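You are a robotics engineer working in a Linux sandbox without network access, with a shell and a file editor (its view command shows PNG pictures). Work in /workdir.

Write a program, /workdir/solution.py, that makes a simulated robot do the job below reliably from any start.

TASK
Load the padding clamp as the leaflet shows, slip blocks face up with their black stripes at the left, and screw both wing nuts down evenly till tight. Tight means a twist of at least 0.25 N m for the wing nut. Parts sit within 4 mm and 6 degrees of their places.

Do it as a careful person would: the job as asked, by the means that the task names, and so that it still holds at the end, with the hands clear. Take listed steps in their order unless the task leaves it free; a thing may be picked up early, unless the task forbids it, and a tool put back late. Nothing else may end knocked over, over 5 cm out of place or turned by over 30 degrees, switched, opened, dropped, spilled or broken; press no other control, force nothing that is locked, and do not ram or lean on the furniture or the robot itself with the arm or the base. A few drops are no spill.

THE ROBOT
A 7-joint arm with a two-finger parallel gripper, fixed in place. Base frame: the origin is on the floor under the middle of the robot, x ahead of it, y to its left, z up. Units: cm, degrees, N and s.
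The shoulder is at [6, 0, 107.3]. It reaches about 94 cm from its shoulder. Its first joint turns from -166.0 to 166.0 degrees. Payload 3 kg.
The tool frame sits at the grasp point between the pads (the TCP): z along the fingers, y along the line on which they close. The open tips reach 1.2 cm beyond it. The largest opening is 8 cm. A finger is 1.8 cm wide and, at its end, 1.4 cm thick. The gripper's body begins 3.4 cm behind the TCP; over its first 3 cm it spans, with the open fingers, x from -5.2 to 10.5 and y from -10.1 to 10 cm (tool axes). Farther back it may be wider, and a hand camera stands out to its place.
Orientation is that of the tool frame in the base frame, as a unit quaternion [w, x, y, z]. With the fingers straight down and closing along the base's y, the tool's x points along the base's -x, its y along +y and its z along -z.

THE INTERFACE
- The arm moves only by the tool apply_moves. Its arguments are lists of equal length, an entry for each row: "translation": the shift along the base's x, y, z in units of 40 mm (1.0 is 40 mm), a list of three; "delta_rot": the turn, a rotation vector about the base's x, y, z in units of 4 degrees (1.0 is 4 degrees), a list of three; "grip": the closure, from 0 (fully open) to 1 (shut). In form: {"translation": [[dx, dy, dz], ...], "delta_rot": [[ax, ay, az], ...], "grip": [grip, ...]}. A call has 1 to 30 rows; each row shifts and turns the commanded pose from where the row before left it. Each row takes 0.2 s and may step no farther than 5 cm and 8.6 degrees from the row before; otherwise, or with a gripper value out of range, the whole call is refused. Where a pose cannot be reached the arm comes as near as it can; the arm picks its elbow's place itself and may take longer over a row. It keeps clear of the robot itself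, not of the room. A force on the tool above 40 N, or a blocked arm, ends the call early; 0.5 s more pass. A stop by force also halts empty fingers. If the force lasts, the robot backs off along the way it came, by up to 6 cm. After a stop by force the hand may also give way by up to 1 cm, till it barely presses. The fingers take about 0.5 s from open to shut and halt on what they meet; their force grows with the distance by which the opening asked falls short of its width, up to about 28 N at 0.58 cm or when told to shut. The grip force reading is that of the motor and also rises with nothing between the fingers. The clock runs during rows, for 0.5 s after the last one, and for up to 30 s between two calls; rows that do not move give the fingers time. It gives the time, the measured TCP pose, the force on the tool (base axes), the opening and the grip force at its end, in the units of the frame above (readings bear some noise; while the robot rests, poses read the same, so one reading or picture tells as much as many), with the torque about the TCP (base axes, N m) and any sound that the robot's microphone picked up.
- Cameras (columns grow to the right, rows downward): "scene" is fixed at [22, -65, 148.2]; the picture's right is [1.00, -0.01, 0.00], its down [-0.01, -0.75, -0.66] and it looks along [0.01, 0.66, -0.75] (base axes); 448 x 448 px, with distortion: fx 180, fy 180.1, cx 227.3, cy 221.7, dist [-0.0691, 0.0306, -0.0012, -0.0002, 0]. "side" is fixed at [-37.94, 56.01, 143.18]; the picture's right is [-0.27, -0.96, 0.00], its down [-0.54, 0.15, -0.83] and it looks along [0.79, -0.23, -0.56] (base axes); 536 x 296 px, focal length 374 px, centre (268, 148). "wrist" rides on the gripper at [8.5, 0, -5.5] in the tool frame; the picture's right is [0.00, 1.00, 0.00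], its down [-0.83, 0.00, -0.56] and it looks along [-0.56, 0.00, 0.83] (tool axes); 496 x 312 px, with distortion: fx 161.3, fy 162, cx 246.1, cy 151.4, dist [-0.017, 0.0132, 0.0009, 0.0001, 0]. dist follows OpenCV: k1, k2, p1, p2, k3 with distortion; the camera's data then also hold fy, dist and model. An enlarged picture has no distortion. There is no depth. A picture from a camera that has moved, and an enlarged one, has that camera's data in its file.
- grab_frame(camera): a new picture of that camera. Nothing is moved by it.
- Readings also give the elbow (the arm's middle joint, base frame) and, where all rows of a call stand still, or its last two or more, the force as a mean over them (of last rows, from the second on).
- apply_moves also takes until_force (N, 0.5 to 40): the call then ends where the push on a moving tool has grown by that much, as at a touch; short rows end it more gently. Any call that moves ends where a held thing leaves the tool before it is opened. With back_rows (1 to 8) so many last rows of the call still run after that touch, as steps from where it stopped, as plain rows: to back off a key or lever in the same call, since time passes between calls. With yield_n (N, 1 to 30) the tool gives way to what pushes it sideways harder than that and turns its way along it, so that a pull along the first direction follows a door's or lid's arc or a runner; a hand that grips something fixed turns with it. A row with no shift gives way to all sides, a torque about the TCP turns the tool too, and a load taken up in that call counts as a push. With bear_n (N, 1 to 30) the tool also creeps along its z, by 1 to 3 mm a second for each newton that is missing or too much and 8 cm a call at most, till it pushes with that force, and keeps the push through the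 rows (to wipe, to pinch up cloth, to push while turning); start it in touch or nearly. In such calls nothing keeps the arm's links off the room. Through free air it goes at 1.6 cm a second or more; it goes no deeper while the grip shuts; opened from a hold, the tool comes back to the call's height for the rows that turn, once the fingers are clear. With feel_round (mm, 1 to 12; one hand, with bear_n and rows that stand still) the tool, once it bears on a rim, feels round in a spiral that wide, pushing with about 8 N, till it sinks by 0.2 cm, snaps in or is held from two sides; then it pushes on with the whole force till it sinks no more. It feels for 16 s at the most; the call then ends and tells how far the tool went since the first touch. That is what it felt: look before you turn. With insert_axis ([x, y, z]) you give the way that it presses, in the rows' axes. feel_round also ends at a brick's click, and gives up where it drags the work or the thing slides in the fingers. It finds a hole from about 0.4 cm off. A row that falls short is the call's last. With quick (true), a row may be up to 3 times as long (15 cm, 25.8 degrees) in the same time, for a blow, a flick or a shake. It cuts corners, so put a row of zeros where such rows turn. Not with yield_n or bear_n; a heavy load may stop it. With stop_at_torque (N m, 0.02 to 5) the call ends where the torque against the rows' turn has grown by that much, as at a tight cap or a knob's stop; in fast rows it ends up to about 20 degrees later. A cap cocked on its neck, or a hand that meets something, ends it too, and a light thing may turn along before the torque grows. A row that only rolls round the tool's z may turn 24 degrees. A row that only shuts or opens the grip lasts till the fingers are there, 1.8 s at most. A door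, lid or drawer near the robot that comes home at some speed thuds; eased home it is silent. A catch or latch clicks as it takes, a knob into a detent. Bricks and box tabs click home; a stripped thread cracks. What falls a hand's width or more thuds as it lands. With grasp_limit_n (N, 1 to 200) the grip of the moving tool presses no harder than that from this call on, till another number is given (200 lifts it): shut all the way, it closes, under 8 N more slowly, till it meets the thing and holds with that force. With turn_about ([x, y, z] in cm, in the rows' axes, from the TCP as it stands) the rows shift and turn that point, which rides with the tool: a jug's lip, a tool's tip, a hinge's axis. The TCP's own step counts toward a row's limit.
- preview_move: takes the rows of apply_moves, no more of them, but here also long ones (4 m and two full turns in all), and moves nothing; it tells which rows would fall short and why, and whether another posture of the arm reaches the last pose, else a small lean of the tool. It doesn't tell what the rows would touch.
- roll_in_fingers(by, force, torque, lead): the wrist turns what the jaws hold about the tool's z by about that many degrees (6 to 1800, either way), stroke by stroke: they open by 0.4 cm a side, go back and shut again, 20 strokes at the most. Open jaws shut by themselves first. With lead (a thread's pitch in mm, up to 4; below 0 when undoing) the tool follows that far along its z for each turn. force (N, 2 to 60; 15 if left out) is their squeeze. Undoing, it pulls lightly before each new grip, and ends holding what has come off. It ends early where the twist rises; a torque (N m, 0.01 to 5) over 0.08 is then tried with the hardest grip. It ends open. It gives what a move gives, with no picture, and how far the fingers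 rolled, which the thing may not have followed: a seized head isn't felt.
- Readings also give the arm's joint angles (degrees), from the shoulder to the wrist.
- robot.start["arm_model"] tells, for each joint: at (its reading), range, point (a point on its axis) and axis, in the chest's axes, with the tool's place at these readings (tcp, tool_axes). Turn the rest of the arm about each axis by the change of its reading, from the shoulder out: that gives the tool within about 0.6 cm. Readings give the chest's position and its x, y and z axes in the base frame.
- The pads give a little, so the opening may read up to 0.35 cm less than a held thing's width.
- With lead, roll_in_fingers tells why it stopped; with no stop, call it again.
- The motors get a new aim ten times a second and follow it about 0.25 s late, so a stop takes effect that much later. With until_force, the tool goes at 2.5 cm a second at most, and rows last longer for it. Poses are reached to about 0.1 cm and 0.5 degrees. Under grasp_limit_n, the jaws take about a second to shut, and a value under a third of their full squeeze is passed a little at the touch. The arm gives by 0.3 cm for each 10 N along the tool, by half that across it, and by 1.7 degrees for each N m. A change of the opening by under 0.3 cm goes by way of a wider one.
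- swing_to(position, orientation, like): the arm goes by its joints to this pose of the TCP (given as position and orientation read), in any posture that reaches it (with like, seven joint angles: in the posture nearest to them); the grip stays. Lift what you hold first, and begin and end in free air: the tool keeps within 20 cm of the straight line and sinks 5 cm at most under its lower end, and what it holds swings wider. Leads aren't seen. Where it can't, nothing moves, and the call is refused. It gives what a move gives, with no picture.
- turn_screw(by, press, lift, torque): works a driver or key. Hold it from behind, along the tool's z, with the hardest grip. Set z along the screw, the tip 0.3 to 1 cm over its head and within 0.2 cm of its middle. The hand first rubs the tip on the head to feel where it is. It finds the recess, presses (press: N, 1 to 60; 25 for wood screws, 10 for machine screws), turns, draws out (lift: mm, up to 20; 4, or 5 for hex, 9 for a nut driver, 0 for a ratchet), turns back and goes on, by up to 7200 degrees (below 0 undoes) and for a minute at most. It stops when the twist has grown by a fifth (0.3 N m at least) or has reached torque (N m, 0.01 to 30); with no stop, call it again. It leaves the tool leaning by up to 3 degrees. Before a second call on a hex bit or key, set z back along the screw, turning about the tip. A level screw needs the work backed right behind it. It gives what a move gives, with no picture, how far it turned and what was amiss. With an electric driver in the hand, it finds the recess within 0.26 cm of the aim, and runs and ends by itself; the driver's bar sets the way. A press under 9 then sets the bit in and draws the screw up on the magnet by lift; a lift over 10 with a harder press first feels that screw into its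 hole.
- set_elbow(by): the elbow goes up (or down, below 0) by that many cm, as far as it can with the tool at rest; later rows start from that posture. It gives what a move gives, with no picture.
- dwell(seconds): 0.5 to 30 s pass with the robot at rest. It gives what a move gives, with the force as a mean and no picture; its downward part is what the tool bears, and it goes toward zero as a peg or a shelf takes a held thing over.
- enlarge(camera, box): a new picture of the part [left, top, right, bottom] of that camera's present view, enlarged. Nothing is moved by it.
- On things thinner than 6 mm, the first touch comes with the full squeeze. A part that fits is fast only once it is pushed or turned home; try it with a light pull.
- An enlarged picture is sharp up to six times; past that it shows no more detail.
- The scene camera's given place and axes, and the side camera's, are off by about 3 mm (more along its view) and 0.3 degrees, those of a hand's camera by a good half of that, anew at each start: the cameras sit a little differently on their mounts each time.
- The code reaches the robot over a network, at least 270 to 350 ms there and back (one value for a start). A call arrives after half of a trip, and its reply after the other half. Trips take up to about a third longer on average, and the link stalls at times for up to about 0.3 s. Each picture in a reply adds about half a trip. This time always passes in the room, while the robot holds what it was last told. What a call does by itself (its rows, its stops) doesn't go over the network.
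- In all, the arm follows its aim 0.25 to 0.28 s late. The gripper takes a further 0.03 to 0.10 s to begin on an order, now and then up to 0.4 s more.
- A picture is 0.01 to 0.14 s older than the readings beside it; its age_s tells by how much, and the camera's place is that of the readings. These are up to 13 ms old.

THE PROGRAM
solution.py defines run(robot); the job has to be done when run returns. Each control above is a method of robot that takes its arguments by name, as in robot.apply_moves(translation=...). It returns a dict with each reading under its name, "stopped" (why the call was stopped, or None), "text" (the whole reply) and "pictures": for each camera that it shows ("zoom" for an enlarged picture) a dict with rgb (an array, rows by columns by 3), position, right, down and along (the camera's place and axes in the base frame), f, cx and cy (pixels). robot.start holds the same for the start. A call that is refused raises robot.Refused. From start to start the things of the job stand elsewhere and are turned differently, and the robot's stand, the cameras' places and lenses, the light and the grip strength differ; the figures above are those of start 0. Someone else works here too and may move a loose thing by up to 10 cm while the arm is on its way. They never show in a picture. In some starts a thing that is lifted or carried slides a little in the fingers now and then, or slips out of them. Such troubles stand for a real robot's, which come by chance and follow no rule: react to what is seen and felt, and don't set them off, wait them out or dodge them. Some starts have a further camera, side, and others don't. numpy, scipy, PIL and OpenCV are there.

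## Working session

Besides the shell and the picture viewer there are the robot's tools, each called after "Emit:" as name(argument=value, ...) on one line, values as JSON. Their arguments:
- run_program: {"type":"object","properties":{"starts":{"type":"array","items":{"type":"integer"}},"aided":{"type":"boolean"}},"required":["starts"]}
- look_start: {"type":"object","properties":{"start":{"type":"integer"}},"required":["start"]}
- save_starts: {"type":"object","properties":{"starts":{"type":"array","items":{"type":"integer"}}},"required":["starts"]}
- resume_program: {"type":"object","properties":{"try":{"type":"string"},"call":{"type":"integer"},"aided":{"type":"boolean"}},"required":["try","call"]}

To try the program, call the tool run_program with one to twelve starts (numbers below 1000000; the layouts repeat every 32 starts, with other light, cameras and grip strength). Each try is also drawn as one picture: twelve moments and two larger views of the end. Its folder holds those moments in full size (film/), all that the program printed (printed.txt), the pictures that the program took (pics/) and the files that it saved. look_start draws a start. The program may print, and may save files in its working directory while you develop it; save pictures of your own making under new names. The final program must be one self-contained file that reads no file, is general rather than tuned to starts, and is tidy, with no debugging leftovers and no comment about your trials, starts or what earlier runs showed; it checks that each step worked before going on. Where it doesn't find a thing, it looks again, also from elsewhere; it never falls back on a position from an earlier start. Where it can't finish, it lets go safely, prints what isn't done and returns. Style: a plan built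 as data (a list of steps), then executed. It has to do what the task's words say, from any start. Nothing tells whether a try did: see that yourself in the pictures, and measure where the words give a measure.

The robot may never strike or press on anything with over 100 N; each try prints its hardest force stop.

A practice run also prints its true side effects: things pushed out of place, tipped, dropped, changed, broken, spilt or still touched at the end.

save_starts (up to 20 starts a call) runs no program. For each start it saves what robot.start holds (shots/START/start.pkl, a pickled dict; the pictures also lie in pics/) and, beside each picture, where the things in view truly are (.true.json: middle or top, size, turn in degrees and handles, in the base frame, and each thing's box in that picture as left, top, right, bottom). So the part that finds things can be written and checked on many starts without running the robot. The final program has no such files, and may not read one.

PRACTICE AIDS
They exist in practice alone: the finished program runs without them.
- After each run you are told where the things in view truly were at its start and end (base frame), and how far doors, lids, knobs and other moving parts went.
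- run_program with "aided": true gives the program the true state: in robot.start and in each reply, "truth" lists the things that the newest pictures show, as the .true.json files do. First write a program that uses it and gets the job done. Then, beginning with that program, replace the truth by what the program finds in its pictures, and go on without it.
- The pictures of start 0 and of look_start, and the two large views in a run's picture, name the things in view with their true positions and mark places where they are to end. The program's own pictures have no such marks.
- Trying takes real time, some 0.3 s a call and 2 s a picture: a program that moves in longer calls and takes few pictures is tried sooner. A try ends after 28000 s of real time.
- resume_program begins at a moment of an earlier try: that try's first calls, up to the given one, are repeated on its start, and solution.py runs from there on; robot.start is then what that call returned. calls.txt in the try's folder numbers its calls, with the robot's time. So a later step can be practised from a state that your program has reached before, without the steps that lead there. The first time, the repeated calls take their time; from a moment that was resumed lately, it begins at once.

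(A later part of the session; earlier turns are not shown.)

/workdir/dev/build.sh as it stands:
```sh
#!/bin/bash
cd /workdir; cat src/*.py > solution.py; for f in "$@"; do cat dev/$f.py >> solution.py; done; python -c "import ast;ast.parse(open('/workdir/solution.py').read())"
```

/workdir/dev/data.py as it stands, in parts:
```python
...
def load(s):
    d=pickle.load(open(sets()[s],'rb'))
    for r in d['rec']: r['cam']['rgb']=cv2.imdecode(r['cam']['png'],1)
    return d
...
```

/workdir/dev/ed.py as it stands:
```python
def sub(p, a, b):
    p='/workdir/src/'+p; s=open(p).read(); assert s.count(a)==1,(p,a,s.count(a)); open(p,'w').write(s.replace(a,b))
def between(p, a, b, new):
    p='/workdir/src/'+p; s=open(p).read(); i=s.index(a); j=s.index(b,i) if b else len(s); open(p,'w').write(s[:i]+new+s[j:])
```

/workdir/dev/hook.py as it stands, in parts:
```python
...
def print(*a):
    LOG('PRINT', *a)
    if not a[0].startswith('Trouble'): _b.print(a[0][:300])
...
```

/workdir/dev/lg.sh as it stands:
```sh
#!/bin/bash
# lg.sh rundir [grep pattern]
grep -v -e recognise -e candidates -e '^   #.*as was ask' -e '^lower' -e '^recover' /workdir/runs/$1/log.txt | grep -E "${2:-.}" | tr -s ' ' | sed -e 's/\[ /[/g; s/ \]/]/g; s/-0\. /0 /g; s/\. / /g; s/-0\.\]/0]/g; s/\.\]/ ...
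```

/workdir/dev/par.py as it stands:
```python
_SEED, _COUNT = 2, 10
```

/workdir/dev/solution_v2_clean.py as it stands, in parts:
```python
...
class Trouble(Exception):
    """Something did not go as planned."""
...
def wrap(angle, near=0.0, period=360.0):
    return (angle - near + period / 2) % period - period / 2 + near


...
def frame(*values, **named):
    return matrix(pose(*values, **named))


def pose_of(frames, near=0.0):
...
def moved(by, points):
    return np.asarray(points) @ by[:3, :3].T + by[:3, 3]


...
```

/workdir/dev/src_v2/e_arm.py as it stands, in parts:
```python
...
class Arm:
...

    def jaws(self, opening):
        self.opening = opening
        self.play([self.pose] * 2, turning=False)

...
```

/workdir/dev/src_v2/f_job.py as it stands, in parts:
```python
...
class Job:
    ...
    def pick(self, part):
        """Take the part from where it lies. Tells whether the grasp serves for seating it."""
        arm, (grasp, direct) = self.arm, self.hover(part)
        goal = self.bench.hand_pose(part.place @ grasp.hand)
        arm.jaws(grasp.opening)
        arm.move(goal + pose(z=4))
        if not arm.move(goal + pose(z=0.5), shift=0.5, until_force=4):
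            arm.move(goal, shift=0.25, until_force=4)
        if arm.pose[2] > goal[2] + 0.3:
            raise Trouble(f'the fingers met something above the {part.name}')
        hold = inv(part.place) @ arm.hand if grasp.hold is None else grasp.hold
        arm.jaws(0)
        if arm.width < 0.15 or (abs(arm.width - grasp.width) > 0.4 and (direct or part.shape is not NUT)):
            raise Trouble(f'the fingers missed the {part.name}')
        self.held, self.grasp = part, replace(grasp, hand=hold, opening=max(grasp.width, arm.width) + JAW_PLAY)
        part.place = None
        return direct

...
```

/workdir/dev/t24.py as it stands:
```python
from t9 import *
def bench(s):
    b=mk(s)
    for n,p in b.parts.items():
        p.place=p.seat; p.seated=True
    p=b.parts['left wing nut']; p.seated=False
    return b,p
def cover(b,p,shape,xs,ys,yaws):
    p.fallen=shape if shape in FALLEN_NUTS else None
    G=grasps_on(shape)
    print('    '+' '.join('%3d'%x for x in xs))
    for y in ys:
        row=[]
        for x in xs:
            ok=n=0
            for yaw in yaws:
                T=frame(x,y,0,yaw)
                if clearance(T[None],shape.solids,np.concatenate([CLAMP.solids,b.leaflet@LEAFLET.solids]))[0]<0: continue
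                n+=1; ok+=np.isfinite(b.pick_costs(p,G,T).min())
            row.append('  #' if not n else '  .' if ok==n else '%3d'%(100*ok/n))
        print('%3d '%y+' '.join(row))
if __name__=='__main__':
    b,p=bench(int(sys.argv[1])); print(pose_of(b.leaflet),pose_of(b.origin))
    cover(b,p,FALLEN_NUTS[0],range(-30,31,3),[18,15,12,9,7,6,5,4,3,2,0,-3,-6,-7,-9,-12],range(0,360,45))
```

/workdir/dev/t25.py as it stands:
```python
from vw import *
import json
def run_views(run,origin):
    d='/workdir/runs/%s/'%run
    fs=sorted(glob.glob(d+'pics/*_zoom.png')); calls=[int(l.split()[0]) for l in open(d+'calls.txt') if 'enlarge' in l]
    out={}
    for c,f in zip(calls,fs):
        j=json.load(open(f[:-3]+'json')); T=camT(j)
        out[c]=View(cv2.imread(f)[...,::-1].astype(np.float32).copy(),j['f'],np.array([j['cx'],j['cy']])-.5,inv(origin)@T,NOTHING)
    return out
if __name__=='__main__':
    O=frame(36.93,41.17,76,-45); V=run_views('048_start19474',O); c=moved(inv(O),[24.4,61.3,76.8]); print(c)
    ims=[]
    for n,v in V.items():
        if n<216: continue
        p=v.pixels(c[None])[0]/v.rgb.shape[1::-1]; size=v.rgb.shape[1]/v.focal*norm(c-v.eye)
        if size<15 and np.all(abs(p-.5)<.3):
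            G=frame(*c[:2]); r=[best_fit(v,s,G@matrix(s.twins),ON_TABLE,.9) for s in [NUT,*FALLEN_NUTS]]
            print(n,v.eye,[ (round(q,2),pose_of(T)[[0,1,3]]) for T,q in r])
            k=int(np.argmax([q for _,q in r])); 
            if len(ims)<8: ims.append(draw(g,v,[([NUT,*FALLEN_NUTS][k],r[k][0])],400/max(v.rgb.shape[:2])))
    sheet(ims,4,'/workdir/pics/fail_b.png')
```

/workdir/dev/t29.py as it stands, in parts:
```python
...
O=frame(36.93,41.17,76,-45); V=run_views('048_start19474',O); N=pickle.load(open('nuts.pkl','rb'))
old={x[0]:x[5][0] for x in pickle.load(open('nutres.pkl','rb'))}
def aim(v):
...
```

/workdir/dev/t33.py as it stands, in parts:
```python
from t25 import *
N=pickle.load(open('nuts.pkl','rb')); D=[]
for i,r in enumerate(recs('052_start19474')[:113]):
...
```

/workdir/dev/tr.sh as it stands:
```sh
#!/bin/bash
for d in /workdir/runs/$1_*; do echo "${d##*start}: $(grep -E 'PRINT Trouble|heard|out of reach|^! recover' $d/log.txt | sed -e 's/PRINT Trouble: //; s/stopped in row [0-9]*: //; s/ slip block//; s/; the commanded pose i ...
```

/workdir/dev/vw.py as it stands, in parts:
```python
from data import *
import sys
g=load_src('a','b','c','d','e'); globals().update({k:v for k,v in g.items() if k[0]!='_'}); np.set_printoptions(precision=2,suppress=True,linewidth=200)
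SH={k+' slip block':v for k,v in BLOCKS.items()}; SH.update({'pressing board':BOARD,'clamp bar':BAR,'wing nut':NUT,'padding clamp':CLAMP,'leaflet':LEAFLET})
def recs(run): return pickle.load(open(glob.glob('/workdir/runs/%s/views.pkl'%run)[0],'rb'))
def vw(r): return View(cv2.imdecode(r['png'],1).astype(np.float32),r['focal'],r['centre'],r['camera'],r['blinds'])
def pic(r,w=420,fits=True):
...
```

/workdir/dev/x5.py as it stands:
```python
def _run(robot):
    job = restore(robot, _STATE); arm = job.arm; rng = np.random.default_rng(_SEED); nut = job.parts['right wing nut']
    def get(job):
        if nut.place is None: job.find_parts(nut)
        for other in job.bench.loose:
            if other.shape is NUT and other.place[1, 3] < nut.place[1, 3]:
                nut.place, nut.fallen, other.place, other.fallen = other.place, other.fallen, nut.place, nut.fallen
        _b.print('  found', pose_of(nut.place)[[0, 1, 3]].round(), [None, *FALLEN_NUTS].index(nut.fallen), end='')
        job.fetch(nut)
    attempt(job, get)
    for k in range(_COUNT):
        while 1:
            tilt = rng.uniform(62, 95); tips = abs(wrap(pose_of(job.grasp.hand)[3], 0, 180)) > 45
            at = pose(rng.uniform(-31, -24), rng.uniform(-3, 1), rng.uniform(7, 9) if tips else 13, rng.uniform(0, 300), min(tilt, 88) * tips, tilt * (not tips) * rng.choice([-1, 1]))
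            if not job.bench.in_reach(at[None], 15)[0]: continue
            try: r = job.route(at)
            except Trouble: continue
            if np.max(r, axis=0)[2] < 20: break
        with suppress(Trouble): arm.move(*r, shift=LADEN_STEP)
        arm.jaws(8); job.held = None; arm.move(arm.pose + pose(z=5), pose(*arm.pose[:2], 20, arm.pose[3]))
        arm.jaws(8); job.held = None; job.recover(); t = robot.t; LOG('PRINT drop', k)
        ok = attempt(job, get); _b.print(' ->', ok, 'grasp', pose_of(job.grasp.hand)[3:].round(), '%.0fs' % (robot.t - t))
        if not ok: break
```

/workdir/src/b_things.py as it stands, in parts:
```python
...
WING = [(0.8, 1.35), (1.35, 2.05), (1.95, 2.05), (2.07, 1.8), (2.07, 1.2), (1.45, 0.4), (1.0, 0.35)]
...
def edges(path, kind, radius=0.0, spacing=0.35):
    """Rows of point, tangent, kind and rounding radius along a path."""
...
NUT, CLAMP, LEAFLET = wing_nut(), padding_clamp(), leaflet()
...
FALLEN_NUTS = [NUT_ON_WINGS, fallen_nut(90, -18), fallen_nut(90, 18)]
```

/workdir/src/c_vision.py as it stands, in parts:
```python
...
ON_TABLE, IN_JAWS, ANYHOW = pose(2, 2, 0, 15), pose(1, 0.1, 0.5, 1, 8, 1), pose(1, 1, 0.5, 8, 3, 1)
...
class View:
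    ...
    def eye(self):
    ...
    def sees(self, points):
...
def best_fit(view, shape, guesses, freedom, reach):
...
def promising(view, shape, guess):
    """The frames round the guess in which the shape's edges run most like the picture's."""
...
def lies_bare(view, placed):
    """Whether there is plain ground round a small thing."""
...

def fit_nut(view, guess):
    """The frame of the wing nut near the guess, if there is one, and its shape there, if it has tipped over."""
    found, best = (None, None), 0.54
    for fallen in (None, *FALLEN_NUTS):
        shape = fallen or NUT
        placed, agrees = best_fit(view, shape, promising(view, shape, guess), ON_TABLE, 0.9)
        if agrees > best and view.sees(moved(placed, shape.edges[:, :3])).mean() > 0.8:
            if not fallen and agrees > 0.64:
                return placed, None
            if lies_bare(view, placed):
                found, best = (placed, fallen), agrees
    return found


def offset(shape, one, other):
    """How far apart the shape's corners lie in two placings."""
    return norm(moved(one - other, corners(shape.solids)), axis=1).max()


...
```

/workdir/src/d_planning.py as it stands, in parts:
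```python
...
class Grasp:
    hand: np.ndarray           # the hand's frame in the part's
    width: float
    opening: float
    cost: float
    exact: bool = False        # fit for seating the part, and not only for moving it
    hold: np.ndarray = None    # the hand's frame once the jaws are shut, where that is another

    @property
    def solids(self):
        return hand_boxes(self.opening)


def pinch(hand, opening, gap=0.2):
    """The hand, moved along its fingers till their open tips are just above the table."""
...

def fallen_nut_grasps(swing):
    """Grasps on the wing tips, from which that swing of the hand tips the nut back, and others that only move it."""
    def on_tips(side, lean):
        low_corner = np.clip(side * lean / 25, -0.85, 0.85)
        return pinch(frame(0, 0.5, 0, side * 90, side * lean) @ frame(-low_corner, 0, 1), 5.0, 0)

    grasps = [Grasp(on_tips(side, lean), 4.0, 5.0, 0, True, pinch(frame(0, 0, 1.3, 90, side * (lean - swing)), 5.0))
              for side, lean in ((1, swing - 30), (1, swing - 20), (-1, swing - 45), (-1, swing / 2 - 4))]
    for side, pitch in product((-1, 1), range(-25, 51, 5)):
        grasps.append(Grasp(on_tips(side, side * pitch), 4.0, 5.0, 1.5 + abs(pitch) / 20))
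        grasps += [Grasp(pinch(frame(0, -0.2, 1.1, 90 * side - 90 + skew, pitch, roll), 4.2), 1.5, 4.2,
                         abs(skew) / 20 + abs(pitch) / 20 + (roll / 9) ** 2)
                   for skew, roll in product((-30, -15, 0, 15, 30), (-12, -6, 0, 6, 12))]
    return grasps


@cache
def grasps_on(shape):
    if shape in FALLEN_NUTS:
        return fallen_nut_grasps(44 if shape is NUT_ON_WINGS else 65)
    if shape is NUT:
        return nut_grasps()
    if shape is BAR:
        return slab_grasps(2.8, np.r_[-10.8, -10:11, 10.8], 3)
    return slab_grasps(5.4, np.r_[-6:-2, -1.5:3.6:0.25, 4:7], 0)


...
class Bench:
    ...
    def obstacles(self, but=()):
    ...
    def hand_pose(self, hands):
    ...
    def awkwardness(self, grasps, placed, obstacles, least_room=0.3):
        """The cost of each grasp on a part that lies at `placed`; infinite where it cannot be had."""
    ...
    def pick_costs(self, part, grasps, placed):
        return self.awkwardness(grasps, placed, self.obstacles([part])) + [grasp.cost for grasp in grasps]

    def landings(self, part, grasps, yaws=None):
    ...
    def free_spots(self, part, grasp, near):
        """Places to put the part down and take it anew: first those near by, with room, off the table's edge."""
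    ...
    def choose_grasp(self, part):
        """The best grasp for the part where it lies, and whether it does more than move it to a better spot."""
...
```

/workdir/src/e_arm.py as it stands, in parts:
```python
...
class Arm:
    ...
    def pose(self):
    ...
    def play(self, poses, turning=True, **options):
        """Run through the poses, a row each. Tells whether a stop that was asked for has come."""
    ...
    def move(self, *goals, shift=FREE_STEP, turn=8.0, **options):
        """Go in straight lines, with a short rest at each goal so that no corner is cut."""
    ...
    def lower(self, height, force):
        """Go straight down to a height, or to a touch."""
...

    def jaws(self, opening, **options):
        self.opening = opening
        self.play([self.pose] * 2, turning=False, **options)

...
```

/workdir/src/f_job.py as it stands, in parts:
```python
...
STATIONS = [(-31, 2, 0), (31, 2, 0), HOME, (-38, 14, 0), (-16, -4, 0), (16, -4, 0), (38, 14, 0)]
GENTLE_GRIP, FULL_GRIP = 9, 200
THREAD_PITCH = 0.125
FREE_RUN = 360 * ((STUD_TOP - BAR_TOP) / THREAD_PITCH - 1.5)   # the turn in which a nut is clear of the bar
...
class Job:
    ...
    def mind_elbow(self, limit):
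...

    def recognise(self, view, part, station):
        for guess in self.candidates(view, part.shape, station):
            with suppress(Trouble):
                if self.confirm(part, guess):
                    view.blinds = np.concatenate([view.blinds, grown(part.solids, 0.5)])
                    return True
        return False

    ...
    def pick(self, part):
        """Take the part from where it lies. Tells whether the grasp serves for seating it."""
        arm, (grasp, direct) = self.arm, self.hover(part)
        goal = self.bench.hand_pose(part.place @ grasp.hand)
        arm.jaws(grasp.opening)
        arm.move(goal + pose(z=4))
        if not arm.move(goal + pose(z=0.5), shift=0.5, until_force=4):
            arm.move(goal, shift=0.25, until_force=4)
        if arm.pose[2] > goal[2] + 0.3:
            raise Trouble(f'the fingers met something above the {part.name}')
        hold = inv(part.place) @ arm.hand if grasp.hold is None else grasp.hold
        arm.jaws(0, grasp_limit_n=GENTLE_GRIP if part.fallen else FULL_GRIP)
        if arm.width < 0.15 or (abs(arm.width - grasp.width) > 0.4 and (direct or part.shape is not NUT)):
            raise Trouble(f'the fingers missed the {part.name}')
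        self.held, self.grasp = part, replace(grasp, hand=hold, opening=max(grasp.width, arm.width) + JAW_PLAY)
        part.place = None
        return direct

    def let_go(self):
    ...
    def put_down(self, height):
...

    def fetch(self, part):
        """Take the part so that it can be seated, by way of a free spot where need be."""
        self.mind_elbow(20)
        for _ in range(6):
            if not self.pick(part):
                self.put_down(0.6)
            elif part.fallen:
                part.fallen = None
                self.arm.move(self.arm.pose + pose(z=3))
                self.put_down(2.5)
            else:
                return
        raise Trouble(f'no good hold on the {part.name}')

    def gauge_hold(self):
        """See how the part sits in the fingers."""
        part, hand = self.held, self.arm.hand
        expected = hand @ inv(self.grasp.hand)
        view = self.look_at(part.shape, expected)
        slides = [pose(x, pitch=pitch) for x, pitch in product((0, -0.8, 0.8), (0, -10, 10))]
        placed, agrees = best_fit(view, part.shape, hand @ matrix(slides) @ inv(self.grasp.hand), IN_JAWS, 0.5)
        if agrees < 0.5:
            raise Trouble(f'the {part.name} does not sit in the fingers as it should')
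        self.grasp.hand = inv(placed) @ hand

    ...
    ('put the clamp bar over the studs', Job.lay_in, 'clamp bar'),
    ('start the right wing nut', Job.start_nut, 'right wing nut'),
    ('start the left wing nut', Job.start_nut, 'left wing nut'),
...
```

```bash
cd /workdir/dev && cat > e.py <<'EOF'
from ed import *
sub('e_arm.py','''    def jaws(self, opening, **options):
        self.opening = opening
        self.play([self.pose] * 2, turning=False, **options)''','''    def jaws(self, opening):
        self.opening = opening
        self.play([self.pose] * 2, turning=False)''')
sub('f_job.py','arm.jaws(0, grasp_limit_n=GENTLE_GRIP if part.fallen else FULL_GRIP)','arm.jaws(0)')
sub('f_job.py','GENTLE_GRIP, FULL_GRIP = 9, 200\n','')
between('d_planning.py','def fallen_nut_grasps(swing):','@cache\ndef grasps_on','''def fallen_nut_grasps(swing):
    """Grasps on the wing tips, from which that swing of the hand tips the nut back, and others that only move it."""
    grasps = []
    for side, lean in ((1, swing - 30), (1, swing - 20), (-1, swing - 45), (-1, swing / 2 - 4)):
        low_corner = np.clip(side * lean / 28, -0.75, 0.75)
        hand = pinch(frame(0, 0.5, 0, side * 90, side * lean) @ frame(-low_corner, 0, 1), 5.0, 0.02)
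        grasps.append(Grasp(hand, 4.0, 5.0, 0, True, frame(0, 0, 1.7, side * 90, side * (lean - swing))))
    profile = [(side * x, z - 1.03, 0) for side, (x, z) in product((-1, 1), [(0.9, 0), *WING])]
    for yaw in range(0, 360, 15):
        across, skew = moved(frame(yaw=-yaw), profile)[:, 1], abs(wrap(yaw, 0, 180))
        middle, opening = frame(yaw=yaw) @ frame(0, (across.min() + across.max()) / 2, 1.4), np.ptp(across) + 1
        grasps += [Grasp(pinch(middle @ frame(pitch=pitch, roll=roll), opening), 1.5, opening,
                         skew / 20 + abs(pitch) / 20 + (roll * opening / 25) ** 2)
                   for pitch, roll in product(range(-25, 51, 5), (-12, -6, 0, 6, 12))]
    return grasps


''')
sub('d_planning.py','''    hold: np.ndarray = None    # the hand's frame once the jaws are shut, where that is another

''','''    hold: np.ndarray = None    # the hand's frame for putting the part down, where that is another

''')
sub('d_planning.py','''        return self.awkwardness(grasps, placed, self.obstacles([part])) + [grasp.cost for grasp in grasps]
''','''        obstacles = self.obstacles([part])
        costs = self.awkwardness(grasps, placed, obstacles) + [grasp.cost for grasp in grasps]
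        if swings := [index for index, grasp in enumerate(grasps) if grasp.exact and part.fallen]:
            ends = [replace(grasps[index], hand=grasps[index].hold) for index in swings]
            costs[swings] += self.awkwardness(ends, placed, obstacles)
        return costs
''')
between('f_job.py','    def fetch(self, part):','    def gauge_hold','''    def tip_back(self):
        """Swing the hand on the spot, just clear of the table, so that the fallen nut in it tips towards its foot."""
        arm, start = self.arm, self.arm.pose
        height, pitch = pose_of(self.grasp.hand)[[2, 4]]
        self.held.fallen = None
        arm.move(start + pose(z=0.8), pose(*start[:2], start[2] + 0.9, start[3], pitch))
        arm.lower(height, 3)
        self.let_go()

    def fetch(self, part):
        """Take the part so that it can be seated, by way of a free spot where need be."""
        self.mind_elbow(20)
        for _ in range(6):
            if not self.pick(part):
                self.put_down(0.6)
            elif part.fallen:
                self.tip_back()
            else:
                return
        raise Trouble(f'no good hold on the {part.name}')

''')
sub('c_vision.py','if not fallen and agrees > 0.64:','if not fallen and agrees > 0.7:')
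sub('c_vision.py','''            if lies_bare(view, placed):''','''            if lies_bare(view, placed) or (not fallen and agrees > 0.62):''')
EOF
python e.py; python - <<'EOF'
from t24 import *
import time
for L in (18,3,9):
  b,p=bench(L); print(pose_of(b.origin))
  for x,y,yaw,k in [(-13.7,-1.5,50,1),(-13.3,-1.1,61,1),(-23,5.4,-14,0),(-15,3,120,2),(-30,8,200,1),(-28,0,90,1),(-28,0,0,1),(16,-2,300,2),(0,-8,40,0)]:
    p.fallen=FALLEN_NUTS[k]; p.place=frame(x,y,0,yaw); t=time.time()
    try:
        gr,d=b.choose_grasp(p); print(x,y,yaw,b.hand_pose(p.place@gr.hand),'o%.1f c%.1f'%(gr.opening,gr.cost),d,'' if d else [pose_of(s)[[0,1,3]] for s in islice(b.free_spots(p,gr,p.place),15)][:1],'%.1fs'%(time.time()-t))
    except Trouble as e: print(x,y,yaw,e)
EOF
./build.sh spy hook state par x5
```

```text
[ 36.9  41.2  76.  -45.    0.    0. ]
-13.7 -1.5 50 [-14.1  -1.3   2.  170.   35.   -6. ] o4.9 c6.1 False [array([-25.,  -2.,  50.])] 0.5s
-13.3 -1.1 61 [-14.1  -1.    2.3 166.   40.  -12. ] o5.2 c11.9 False [array([-22.,  -2., 121.])] 0.4s
-23 5.4 -14 [-23.1   5.6   1.4  16.   -0.    0. ] o4.2 c1.5 False [array([-25.,   1., -14.])] 0.3s
-15 3 120 [-15.8   2.7   2.3 225.   40.   12. ] o5.2 c11.9 False [array([-22.,  -2., 120.])] 0.4s
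-30 8 200 [-30.    8.    1.4  20.   -0.    0. ] o3.0 c0.0 False [array([ -31.,    4., -160.])] 0.2s
-28 0 90 [-28.6   0.    1.5 180.   35.   -0. ] o5.0 c0.0 True  0.1s
-28 0 0 [-28.    0.9   1.5  90.   45.    0. ] o5.0 c0.0 True  0.1s
16 -2 300 [ 16.   -2.    1.6 120.  -15.    0. ] o3.0 c0.8 False [array([ 25.,  -2., -60.])] 0.4s
0 -8 40 [ -0.3  -8.1   1.7 250.   35.    0. ] o4.2 c3.2 False [array([-22.,  -2., -20.])] 0.4s
[ 33.4  44.7  76.  -45.    0.    0. ]
-13.7 -1.5 50 [-14.1  -1.3   2.  170.   35.   -6. ] o4.9 c6.1 False [array([-25.,  -2.,  50.])] 0.4s
-13.3 -1.1 61 [-14.1  -1.    2.3 166.   40.  -12. ] o5.2 c11.9 False [array([-22.,  -2., 121.])] 0.4s
-23 5.4 -14 [-23.1   5.6   1.4  16.   -0.    0. ] o4.2 c1.5 False [array([-28.,   7., -14.])] 0.3s
-15 3 120 [-15.8   2.7   2.3 225.   40.   12. ] o5.2 c11.9 False [array([-22.,  -2., 120.])] 0.3s
-30 8 200 [-30.    8.    1.4  20.   -0.    0. ] o3.0 c0.0 False [array([ -31.,    4., -160.])] 0.3s
-28 0 90 [-28.6   0.    1.5 180.   35.   -0. ] o5.0 c0.0 True  0.1s
-28 0 0 [-28.    0.6   1.5  90.   35.   -0. ] o5.0 c0.0 True  0.1s
16 -2 300 [ 16.   -2.    1.6 120.  -15.    0. ] o3.0 c0.8 False [array([ 25.,  -2., -60.])] 0.4s
0 -8 40 [ -0.3  -8.1   1.7 250.   35.    0. ] o4.2 c3.2 False [array([-22.,  -2., -20.])] 0.3s
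[ 33.4  37.6  76.  -45.    0.    0. ]
-13.7 -1.5 50 [-14.1  -1.3   2.  170.   35.   -6. ] o4.9 c6.1 False [array([-25.,  -2.,  20.])] 0.3s
-13.3 -1.1 61 [-14.1  -1.    2.3 166.   40.  -12. ] o5.2 c11.9 False [array([-22.,  -2., 121.])] 0.3s
-23 5.4 -14 [-23.1   5.6   1.4  16.   -0.    0. ] o4.2 c1.5 False [array([-25.,   1., -14.])] 0.3s
-15 3 120 [-15.8   2.7   2.3 225.   40.   12. ] o5.2 c11.9 False [array([-22.,  -2., 120.])] 0.3s
-30 8 200 [-30.    8.    1.4  20.   -0.    0. ] o3.0 c0.0 False [array([ -31.,    4., -160.])] 0.2s
-28 0 90 [-28.6   0.    1.5 180.   35.   -0. ] o5.0 c0.0 True  0.1s
-28 0 0 [-28.    0.9   1.5  90.   45.    0. ] o5.0 c0.0 True  0.1s
16 -2 300 [ 16.   -2.    1.6 120.  -15.    0. ] o3.0 c0.8 False [array([ 25.,  -2., -60.])] 0.4s
0 -8 40 [ -0.3  -8.1   1.7 250.   35.    0. ] o4.2 c3.2 False [array([-22.,  -2., -20.])] 0.3s
```

```bash
cd /workdir/dev && cat > e.py <<'EOF'
from ed import *
between('f_job.py','    def tip_back(self):','    def fetch','''    def tip_back(self):
        """Swing the hand on the spot, just clear of the table, so that the fallen nut in it tips towards its foot."""
        arm, nut, start = self.arm, self.held, self.arm.pose
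        height, pitch = pose_of(self.grasp.hand)[[2, 4]]
        nut.fallen = None
        arm.move(start + pose(z=0.8), pose(*start[:2], start[2] + 0.9, start[3], pitch))
        arm.lower(height, 3)
        self.let_go()
        nut.place = frame(*start[:2], yaw=start[3] + 90)

''')
EOF
python e.py; echo "_SEED, _COUNT = 2, 12" > par.py; sed -i 's/rng.uniform(7, 9) if tips else 13/rng.uniform(7, 9) if tips else 12.3/' x5.py; ./build.sh spy hook state par x5
```

```text
(no output)
```

Emit:
resume_program(try="049_start19474", call=158, aided=true)

```text
start 19474: the program ran to its end; ended at 1977 s after 863 calls; force stops 0; side effects: wing nut on the floor; picture: runs/054_start19474/film.png
truly, at the start (base frame, cm): yellow slip block middle [16.1, 61.0, 76.8], turned 149.0 degrees; pink slip block middle [15.6, 47.2, 76.8], turned -46.0 degrees; white slip block middle [51.1, 14.5, 76.8], turned -42.0 degrees; green slip block middle [53.8, 25.6, 76.8], turned -58.0 degrees; plywood pressing board middle [70.8, 19.4, 76.8], turned -141.0 degrees; brown clamp bar middle [34.1, 27.8, 76.7], turned -35.0 degrees; wing nut middle [26.9, 69.2, 77.0], turned 45.0 degrees; wing nut middle [15.7, 75.5, 77.0], turned 122.0 degrees; padding clamp middle [36.9, 41.2, 81.9], turned -45.0 degrees; leaflet middle [48.8, 53.1, 89.3], turned -45.0 degrees
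truly, at the end (base frame, cm): yellow slip block middle [36.9, 41.3, 78.4], turned -45.0 degrees; pink slip block middle [36.9, 41.2, 80.0], turned -45.0 degrees; white slip block middle [36.9, 41.3, 81.6], turned -45.0 degrees; green slip block middle [36.9, 41.2, 83.2], turned -45.0 degrees; plywood pressing board middle [37.0, 41.1, 84.8], turned 135.0 degrees; brown clamp bar middle [37.0, 41.1, 86.3], turned -44.0 degrees; wing nut middle [26.9, 69.2, 77.0], turned 45.0 degrees; leaflet middle [48.8, 53.1, 89.3], turned -45.0 degrees; padding clamp middle [36.9, 41.2, 81.9], turned -45.0 degrees; red wrapped booklet pack middle [59.7, 67.3, 98.1], turned 135.0 degrees; red wrapped booklet pack middle [59.8, 67.5, 94.7], turned 135.0 degrees
  found [-39.   9. -13.] 0  found [-33.   0. -52.] 2  found [ -30.    1. -141.] 3 -> True grasp [ 0. -0.  0.] 132s
  found [-18.  -2.  13.] 2 -> True grasp [165.  -0.   0.] 100s
  found [-37.   1.  70.] 2 -> True grasp [ 0. -0.  0.] 80s
  found [-24.  -0.  -5.] 2 -> True grasp [90. -0.  0.] 57s
  found [-30.  -7.   7.] 2 -> True grasp [ 0. -0.  0.] 53s
  found [-36.  -2.  99.] 1 -> True grasp [ 0. -0.  0.] 86s
 -> False grasp [ 0. -0.  0.] 958s
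```

```bash
cd /workdir && dev/lg.sh 054_start19474 | grep -v -E "follow_clamp|q 0\.[0-4]|^! pick|\[-2[67].[0-9]* 12\.[678]|^! put|measure_clamp|^G .*w1.8" | sed -e 's/ j3 [-0-9.]*//; s/ d \[[^]]*\]//; s/right wing nut//; s/confirm\/fit_nut //; s/; the commanded pose is//; s/ (\[.*//; s/ err.*tilt/ t/' | cut -c1-110 | head -78
```

```text
G  [0 0 1.4 90] w4.1 c0.4 True
v0 wing nut q 0.85 [-39.24 9.33 0 167.13] t 0
pick #8 t349 [-39.2 9.3 1.47 77 -0.14 0.08] w 4.13
PRINT drop 0
v6 nut q 0.78 [-32.54 0 0 -52.13] t 90
G  [0 0.27 1.46 -90 -20 0] w4.0 c0.0 True
v7 nut q 0.85 [-32.46 0.09 0 -52.87] t 90
pick #32 t400 [-32.2 0.29 1.47 217.38 -19.85 0.04] w 3.97
 #33  12: the held thing left the tool [-2.4, 0.2, -0.2]
PRINT Trouble:  12: the held thing left the tool
put_down #39 t414 [-31 0.96 8.49 216.75 45.14 -0.3] w 7.96
v13 nut q 0.84 [-30.43 0.89 0 -141.48] t 90
G  [0 -0.01 1.4 0] w1.5 c0.0 False
v14 nut q 0.71 [-30.29 0.95 0 -143.13] t 90
pick #58 t455 [-30.33 0.88 1.43 216.69 -0.14 -0.33] w 1.49
put_down #63 t464 [-31.03 -2.07 7.52 216.69 -0.21 0.25] w 8.0
G  [0 0.27 1.46 -90 -20 0] w4.0 c0.0 True
v15 nut q 0.73 [-30.76 -2.32 0 -144.72] t 90
pick #70 t479 [-30.56 -2.53 1.49 125.19 -19.92 0.23] w 3.97
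v16 wing nut q 0.75 [-30.56 -2.51 0 -76.28] t 0
pick #82 t505 [-30.6 -2.48 1.43 283.52 0.14 0.21] w 1.69
PRINT drop 1
v23 nut q 0.83 [-18.23 -1.83 0 12.56] t 90
G  [0 -0.01 1.4 0] w1.5 c0.0 False
v24 nut q 0.82 [-18.17 -1.86 0 12.74] t 90
pick #107 t560 [-18.11 -1.92 1.41 13.04 -0.06 -0.22] w 1.51
put_down #112 t568 [-21.98 -2.1 7.57 12.9] w 7.99
G  [0 0.27 1.46 -90 -20 0] w4.0 c0.0 True
v25 nut q 0.81 [-22.11 -1.75 0 12.87] t 90
pick #120 t590 [-22.19 -1.46 1.46 282.89 -19.69 -0.11] w 4.0
v26 wing nut q 0.84 [-22.11 -1.72 0 177.45] t 0
v27 wing nut q 0.88 [-22.08 -1.69 0 -3.19] t 0
pick #135 t627 [-22.05 -1.74 1.4 161.77 0.1 -0.06] w 1.68
PRINT drop 2
v34 nut q 0.77 [-37.31 1.15 0 70.22] t 90
G  [0 -0.01 1.4 0] w1.5 c0.0 False
v35 nut q 0.81 [-37.19 1.21 0 68.94] t 90
pick #159 t678 [-37.19 1.18 1.36 69.19 0.18 -0.31] w 1.51
put_down #164 t686 [-33.98 0.93 7.32 69.19 0.18 -0.31] w 7.96
G  [0 0.65 1.52 90 35 0] w4.0 c0.0 True
v36 nut q 0.67 [-34.33 1.03 0 71.55] t 90
pick #171 t701 [-34.98 1.24 1.52 161.63 34.66 0.1] w 3.98
v37 wing nut q 0.56 [-34.68 1.05 0 52.01] t 0
pick #183 t726 [-34.66 1.05 1.39 232.18 0.11 0.12] w 1.73
PRINT drop 3
v41 nut q 0.82 [-23.77 -0.36 0 -5.08] t 90
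G  [0 0.27 1.46 -90 -20 0] w4.0 c0.0 True
v44 nut q 0.81 [-23.7 -0.23 0 -5.55] t 90
pick #207 t777 [-23.66 0.06 1.47 264.69 -19.79 0.2] w 3.98
G  [0 0 1.4 90] w4.1 c0.4 True
v45 wing nut q 0.80 [-23.76 -0.18 0 155.32] t 0
pick #220 t805 [-23.72 -0.24 1.43 65.35 0.07 0.25] w 4.13
PRINT drop 4
v53 nut q 0.74 [-29.93 -6.51 0 7.21] t 90
v53 nut q 0.61 [-30 -6.56 0 12.99] t 90
G  [0 0.94 1.5 90 45 0] w4.0 c0.0 True
v54 nut q 0.61 [-29.91 -6.5 0 7.04] t 90
pick #245 t860 [-30.01 -5.54 1.57 96.88 45.22 -0.22] w 3.98
v55 wing nut q 0.75 [-30.2 -4.36 0 -83.65] t 0
pick #257 t885 [-30.17 -4.34 1.43 276.29 0.1 -0.21] w 1.73
 #260 {'heard': 'thud'} [-0.2, 0.1, -0.7]
PRINT drop 5
v62 nut q 0.85 [-36.27 -1.88 0 99.18] t 128
G  [0 0.33 1.4 90 14 0] w4.0 c0.0 True
v63 wing nut q 0.60 [-35.62 -1.7 0 -74.33] t 128
v63 nut q 0.70 [-36.23 -1.8 0 99.5] t 128
pick #282 t939 [-36.65 -1.88 1.43 189.49 14.07 -0.16] w 4.11
v64 nut q 0.84 [-36.91 -1.56 0 98.53] t 90
G  [0 0.65 1.52 90 35 0] w4.0 c0.0 True
v65 nut q 0.52 [-36.9 -1.49 0 96.79] t 90
v65 nut q 0.78 [-36.89 -1.59 0 99.27] t 90
pick #296 t970 [-37.56 -1.69 1.53 189.47 35.01 0.17] w 3.99
v66 wing nut q 0.60 [-37.2 -1.6 0 -62.75] t 0
pick #308 t995 [-37.16 -1.63 1.44 297.13 0.44 0.18] w 1.73
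 #309 {'heard': 'thud'} [0.1, -0.1, 0.8]
 #310  1: the held thing left the tool {'heard': 'thud, thud, thud'} [0.1, 0.3, -0.2]
 #311 {'heard': 'thud'} [0.0, -0.2, 0.5]
PRINT drop 6
```

```bash
cd /workdir/dev && cat > t34.py <<'EOF'
from t25 import *
import multiprocessing as mp
N=pickle.load(open('nuts.pkl','rb')); old={x[0]:x[5][0][0] for x in pickle.load(open('nutres.pkl','rb'))}
items=[]; seen=set()
def add(name,tilt,v,G,who):
    key=(name.split(':')[0].split('start')[1],*np.round(G[:2,3]/1.5),*np.round(v.eye/4))
    if key not in seen: seen.add(key); items.append((name,tilt,v,G,who))
for run in ('052','053','054'):
    for i,r in enumerate(recs(run+'_start19474')):
        F=[x for x in r.get('fits',[]) if 'nut' in x[1]]
        if not F: continue
        v=vw(r); d=v.camera[:3,:3]@np.r_[(np.array(v.rgb.shape[1::-1])/2-v.centre)/v.focal,1]; G=frame(*(v.eye+d*(1.1-v.eye[2])/d[2])[:2])
        T=[(norm((moved(inv(r['origin']),t['centre'])-G[:3,3])[:2]),t.get('tilt',0)) for t in r['truth'] if t['name']=='wing nut']
        d,t=min(T) if T else (9,0)
        if d<2.2: add('%s_start19474:%d'%(run,i),round(t),v,G,F[0][0])
        elif d>5: add('%s_start19474:%d'%(run,i),-1,v,G,F[0][0])
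for k,o in enumerate(N):
    q=old['%s:%d'%o[:2]]
    if 0<q<.5 and o[7][0]=='recognise' and not(o[2]=='nut' and o[3]>.7): add('%s:%d'%o[:2],-1,vw(o[6]),frame(*o[4][:2,3]),o[7])
    elif .62<q<.78: add('%s:%d'%o[:2],0,vw(o[6]),frame(*o[4][:2,3]),o[7])
SS=[NUT,*FALLEN_NUTS]
def one(i):
    name,tilt,v,G,who=items[i]; P=[promising(v,s,G) for s in SS]; out=[]
    for gain in (1,2):
        w=replace(v,rgb=v.rgb*gain); r=[]
        for s,p in zip(SS,P):
            T,q=best_fit(w,s,p,ON_TABLE,.9); r.append([q*(v.sees(moved(T,s.edges[:,:3])).mean()>.8),lies_bare(v,T)])
        out.append(r)
    return out
if __name__=='__main__':
    cv2.setNumThreads(1); print(len(items))
    R=np.array(mp.Pool(2).map(one,range(len(items)),1)); L=np.array([it[1] for it in items]); pickle.dump((R,L),open('nutres3.pkl','wb'))
    for gi in (0,1):
        Q=R[:,gi,:,0]; B=R[:,gi,:,1]; Q3=np.c_[Q[:,:2],Q[:,2:].max(1)]
        for t,k in ((0,0),(128,1),(90,2)):
            m=L==t; other=np.delete(Q3[m],k,1).max(1); print(gi,t,m.sum(),'own',np.sort(Q3[m,k])[:5],'margin',np.sort(Q3[m,k]-other)[:4],'as upright',Q3[m,0].max().round(2))
        m=L==-1; print(gi,'neg',m.sum(),'up',np.sort(Q[m,0])[-4:],'bare',np.sort((Q*B)[m].max(1))[-5:])
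EOF
time OMP_NUM_THREADS=1 OPENBLAS_NUM_THREADS=1 python t34.py
```

```text
326
0 0 62 own [0.   0.56 0.6  0.61 0.67] margin [0.   0.23 0.25 0.26] as upright 0.92
0 128 10 own [0.68 0.69 0.7  0.7  0.72] margin [0.1  0.1  0.1  0.22] as upright 0.6
0 90 52 own [0.59 0.59 0.6  0.61 0.65] margin [0.3  0.32 0.33 0.34] as upright 0.47
0 neg 202 up [0.41 0.41 0.42 0.42] bare [0.36 0.38 0.39 0.44 0.46]
1 0 62 own [0.   0.72 0.75 0.77 0.78] margin [0.   0.25 0.26 0.27] as upright 0.92
1 128 10 own [0.83 0.83 0.84 0.86 0.86] margin [0.14 0.15 0.16 0.26] as upright 0.69
1 90 52 own [0.72 0.75 0.77 0.78 0.79] margin [0.28 0.29 0.33 0.34] as upright 0.58
1 neg 202 up [0.58 0.6  0.61 0.64] bare [0.46 0.46 0.46 0.47 0.5 ]
real	5m13.014s
user	10m15.719s
sys	0m0.899s
```

```bash
cd /workdir/dev && python - <<'EOF'
from t34 import *
R,L=pickle.load(open('nutres3.pkl','rb'))
for it,r,l in zip(items,R,L):
    if l==0 and r[1,0,0]<.5:
        v=it[2]; T,q=best_fit(v,NUT,promising(v,NUT,it[3]),ON_TABLE,.9); print(it[0],it[4],it[3][:2,3],v.eye,pose_of(T),q,v.sees(moved(T,NUT.edges[:,:3])).mean())
EOF
cat > e.py <<'EOF'
from ed import *
between('c_vision.py','def fit_nut(view, guess):','def offset(','''def fit_nut(view, guess):
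    """The frame of the wing nut near the guess, if there is one, and its shape there, if it has tipped over."""
    found, best, crisp = (None, None), 0.6, replace(view, rgb=2 * view.rgb)
    for fallen in (None, *FALLEN_NUTS):
        shape = fallen or NUT
        placed, agrees = best_fit(crisp, shape, promising(view, shape, guess), ON_TABLE, 0.9)
        if agrees > best and view.sees(moved(placed, shape.edges[:, :3])).mean() > 0.8:
            if not fallen and agrees > 0.78:
                return placed, None
            if lies_bare(view, placed):
                found, best = (placed, fallen), agrees
    return found


''')
EOF
python e.py; cat > t35.py <<'EOF'
from t29 import *
def two(i):
    it=items[i]
    if it[1]!='up': return None
    T,f=fit_nut(it[2],it[3]); o=old[it[0]][2]
    if T is None or f: return [9,9]
    p=pose_of(T); return [norm((p-o)[:2]),abs(wrap(p[3]-o[3],0,180))]
if __name__=='__main__':
    cv2.setNumThreads(1); R=mp.Pool(2).map(two,range(len(items)),1); print(np.percentile([r for r in R if r],[50,98,100],axis=0).T, sum(map(bool,R)))
    for r,it in zip(R,items):
        if r and (r[0]>.08 or r[1]>3): print(it[0],r)
EOF
OMP_NUM_THREADS=1 OPENBLAS_NUM_THREADS=1 python t35.py; ./build.sh spy hook
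```

```text
052_start19474:135 ['confirm', 'fit_nut'] [-26.37  11.1 ] [ -0.06 -13.48  42.86] [-26.97  12.73  -0.    90.06   0.    -0.  ] 0.8282937352141226 0.43333333333333335
[[0.   0.01 0.02]
 [0.03 0.38 1.15]] 384
```

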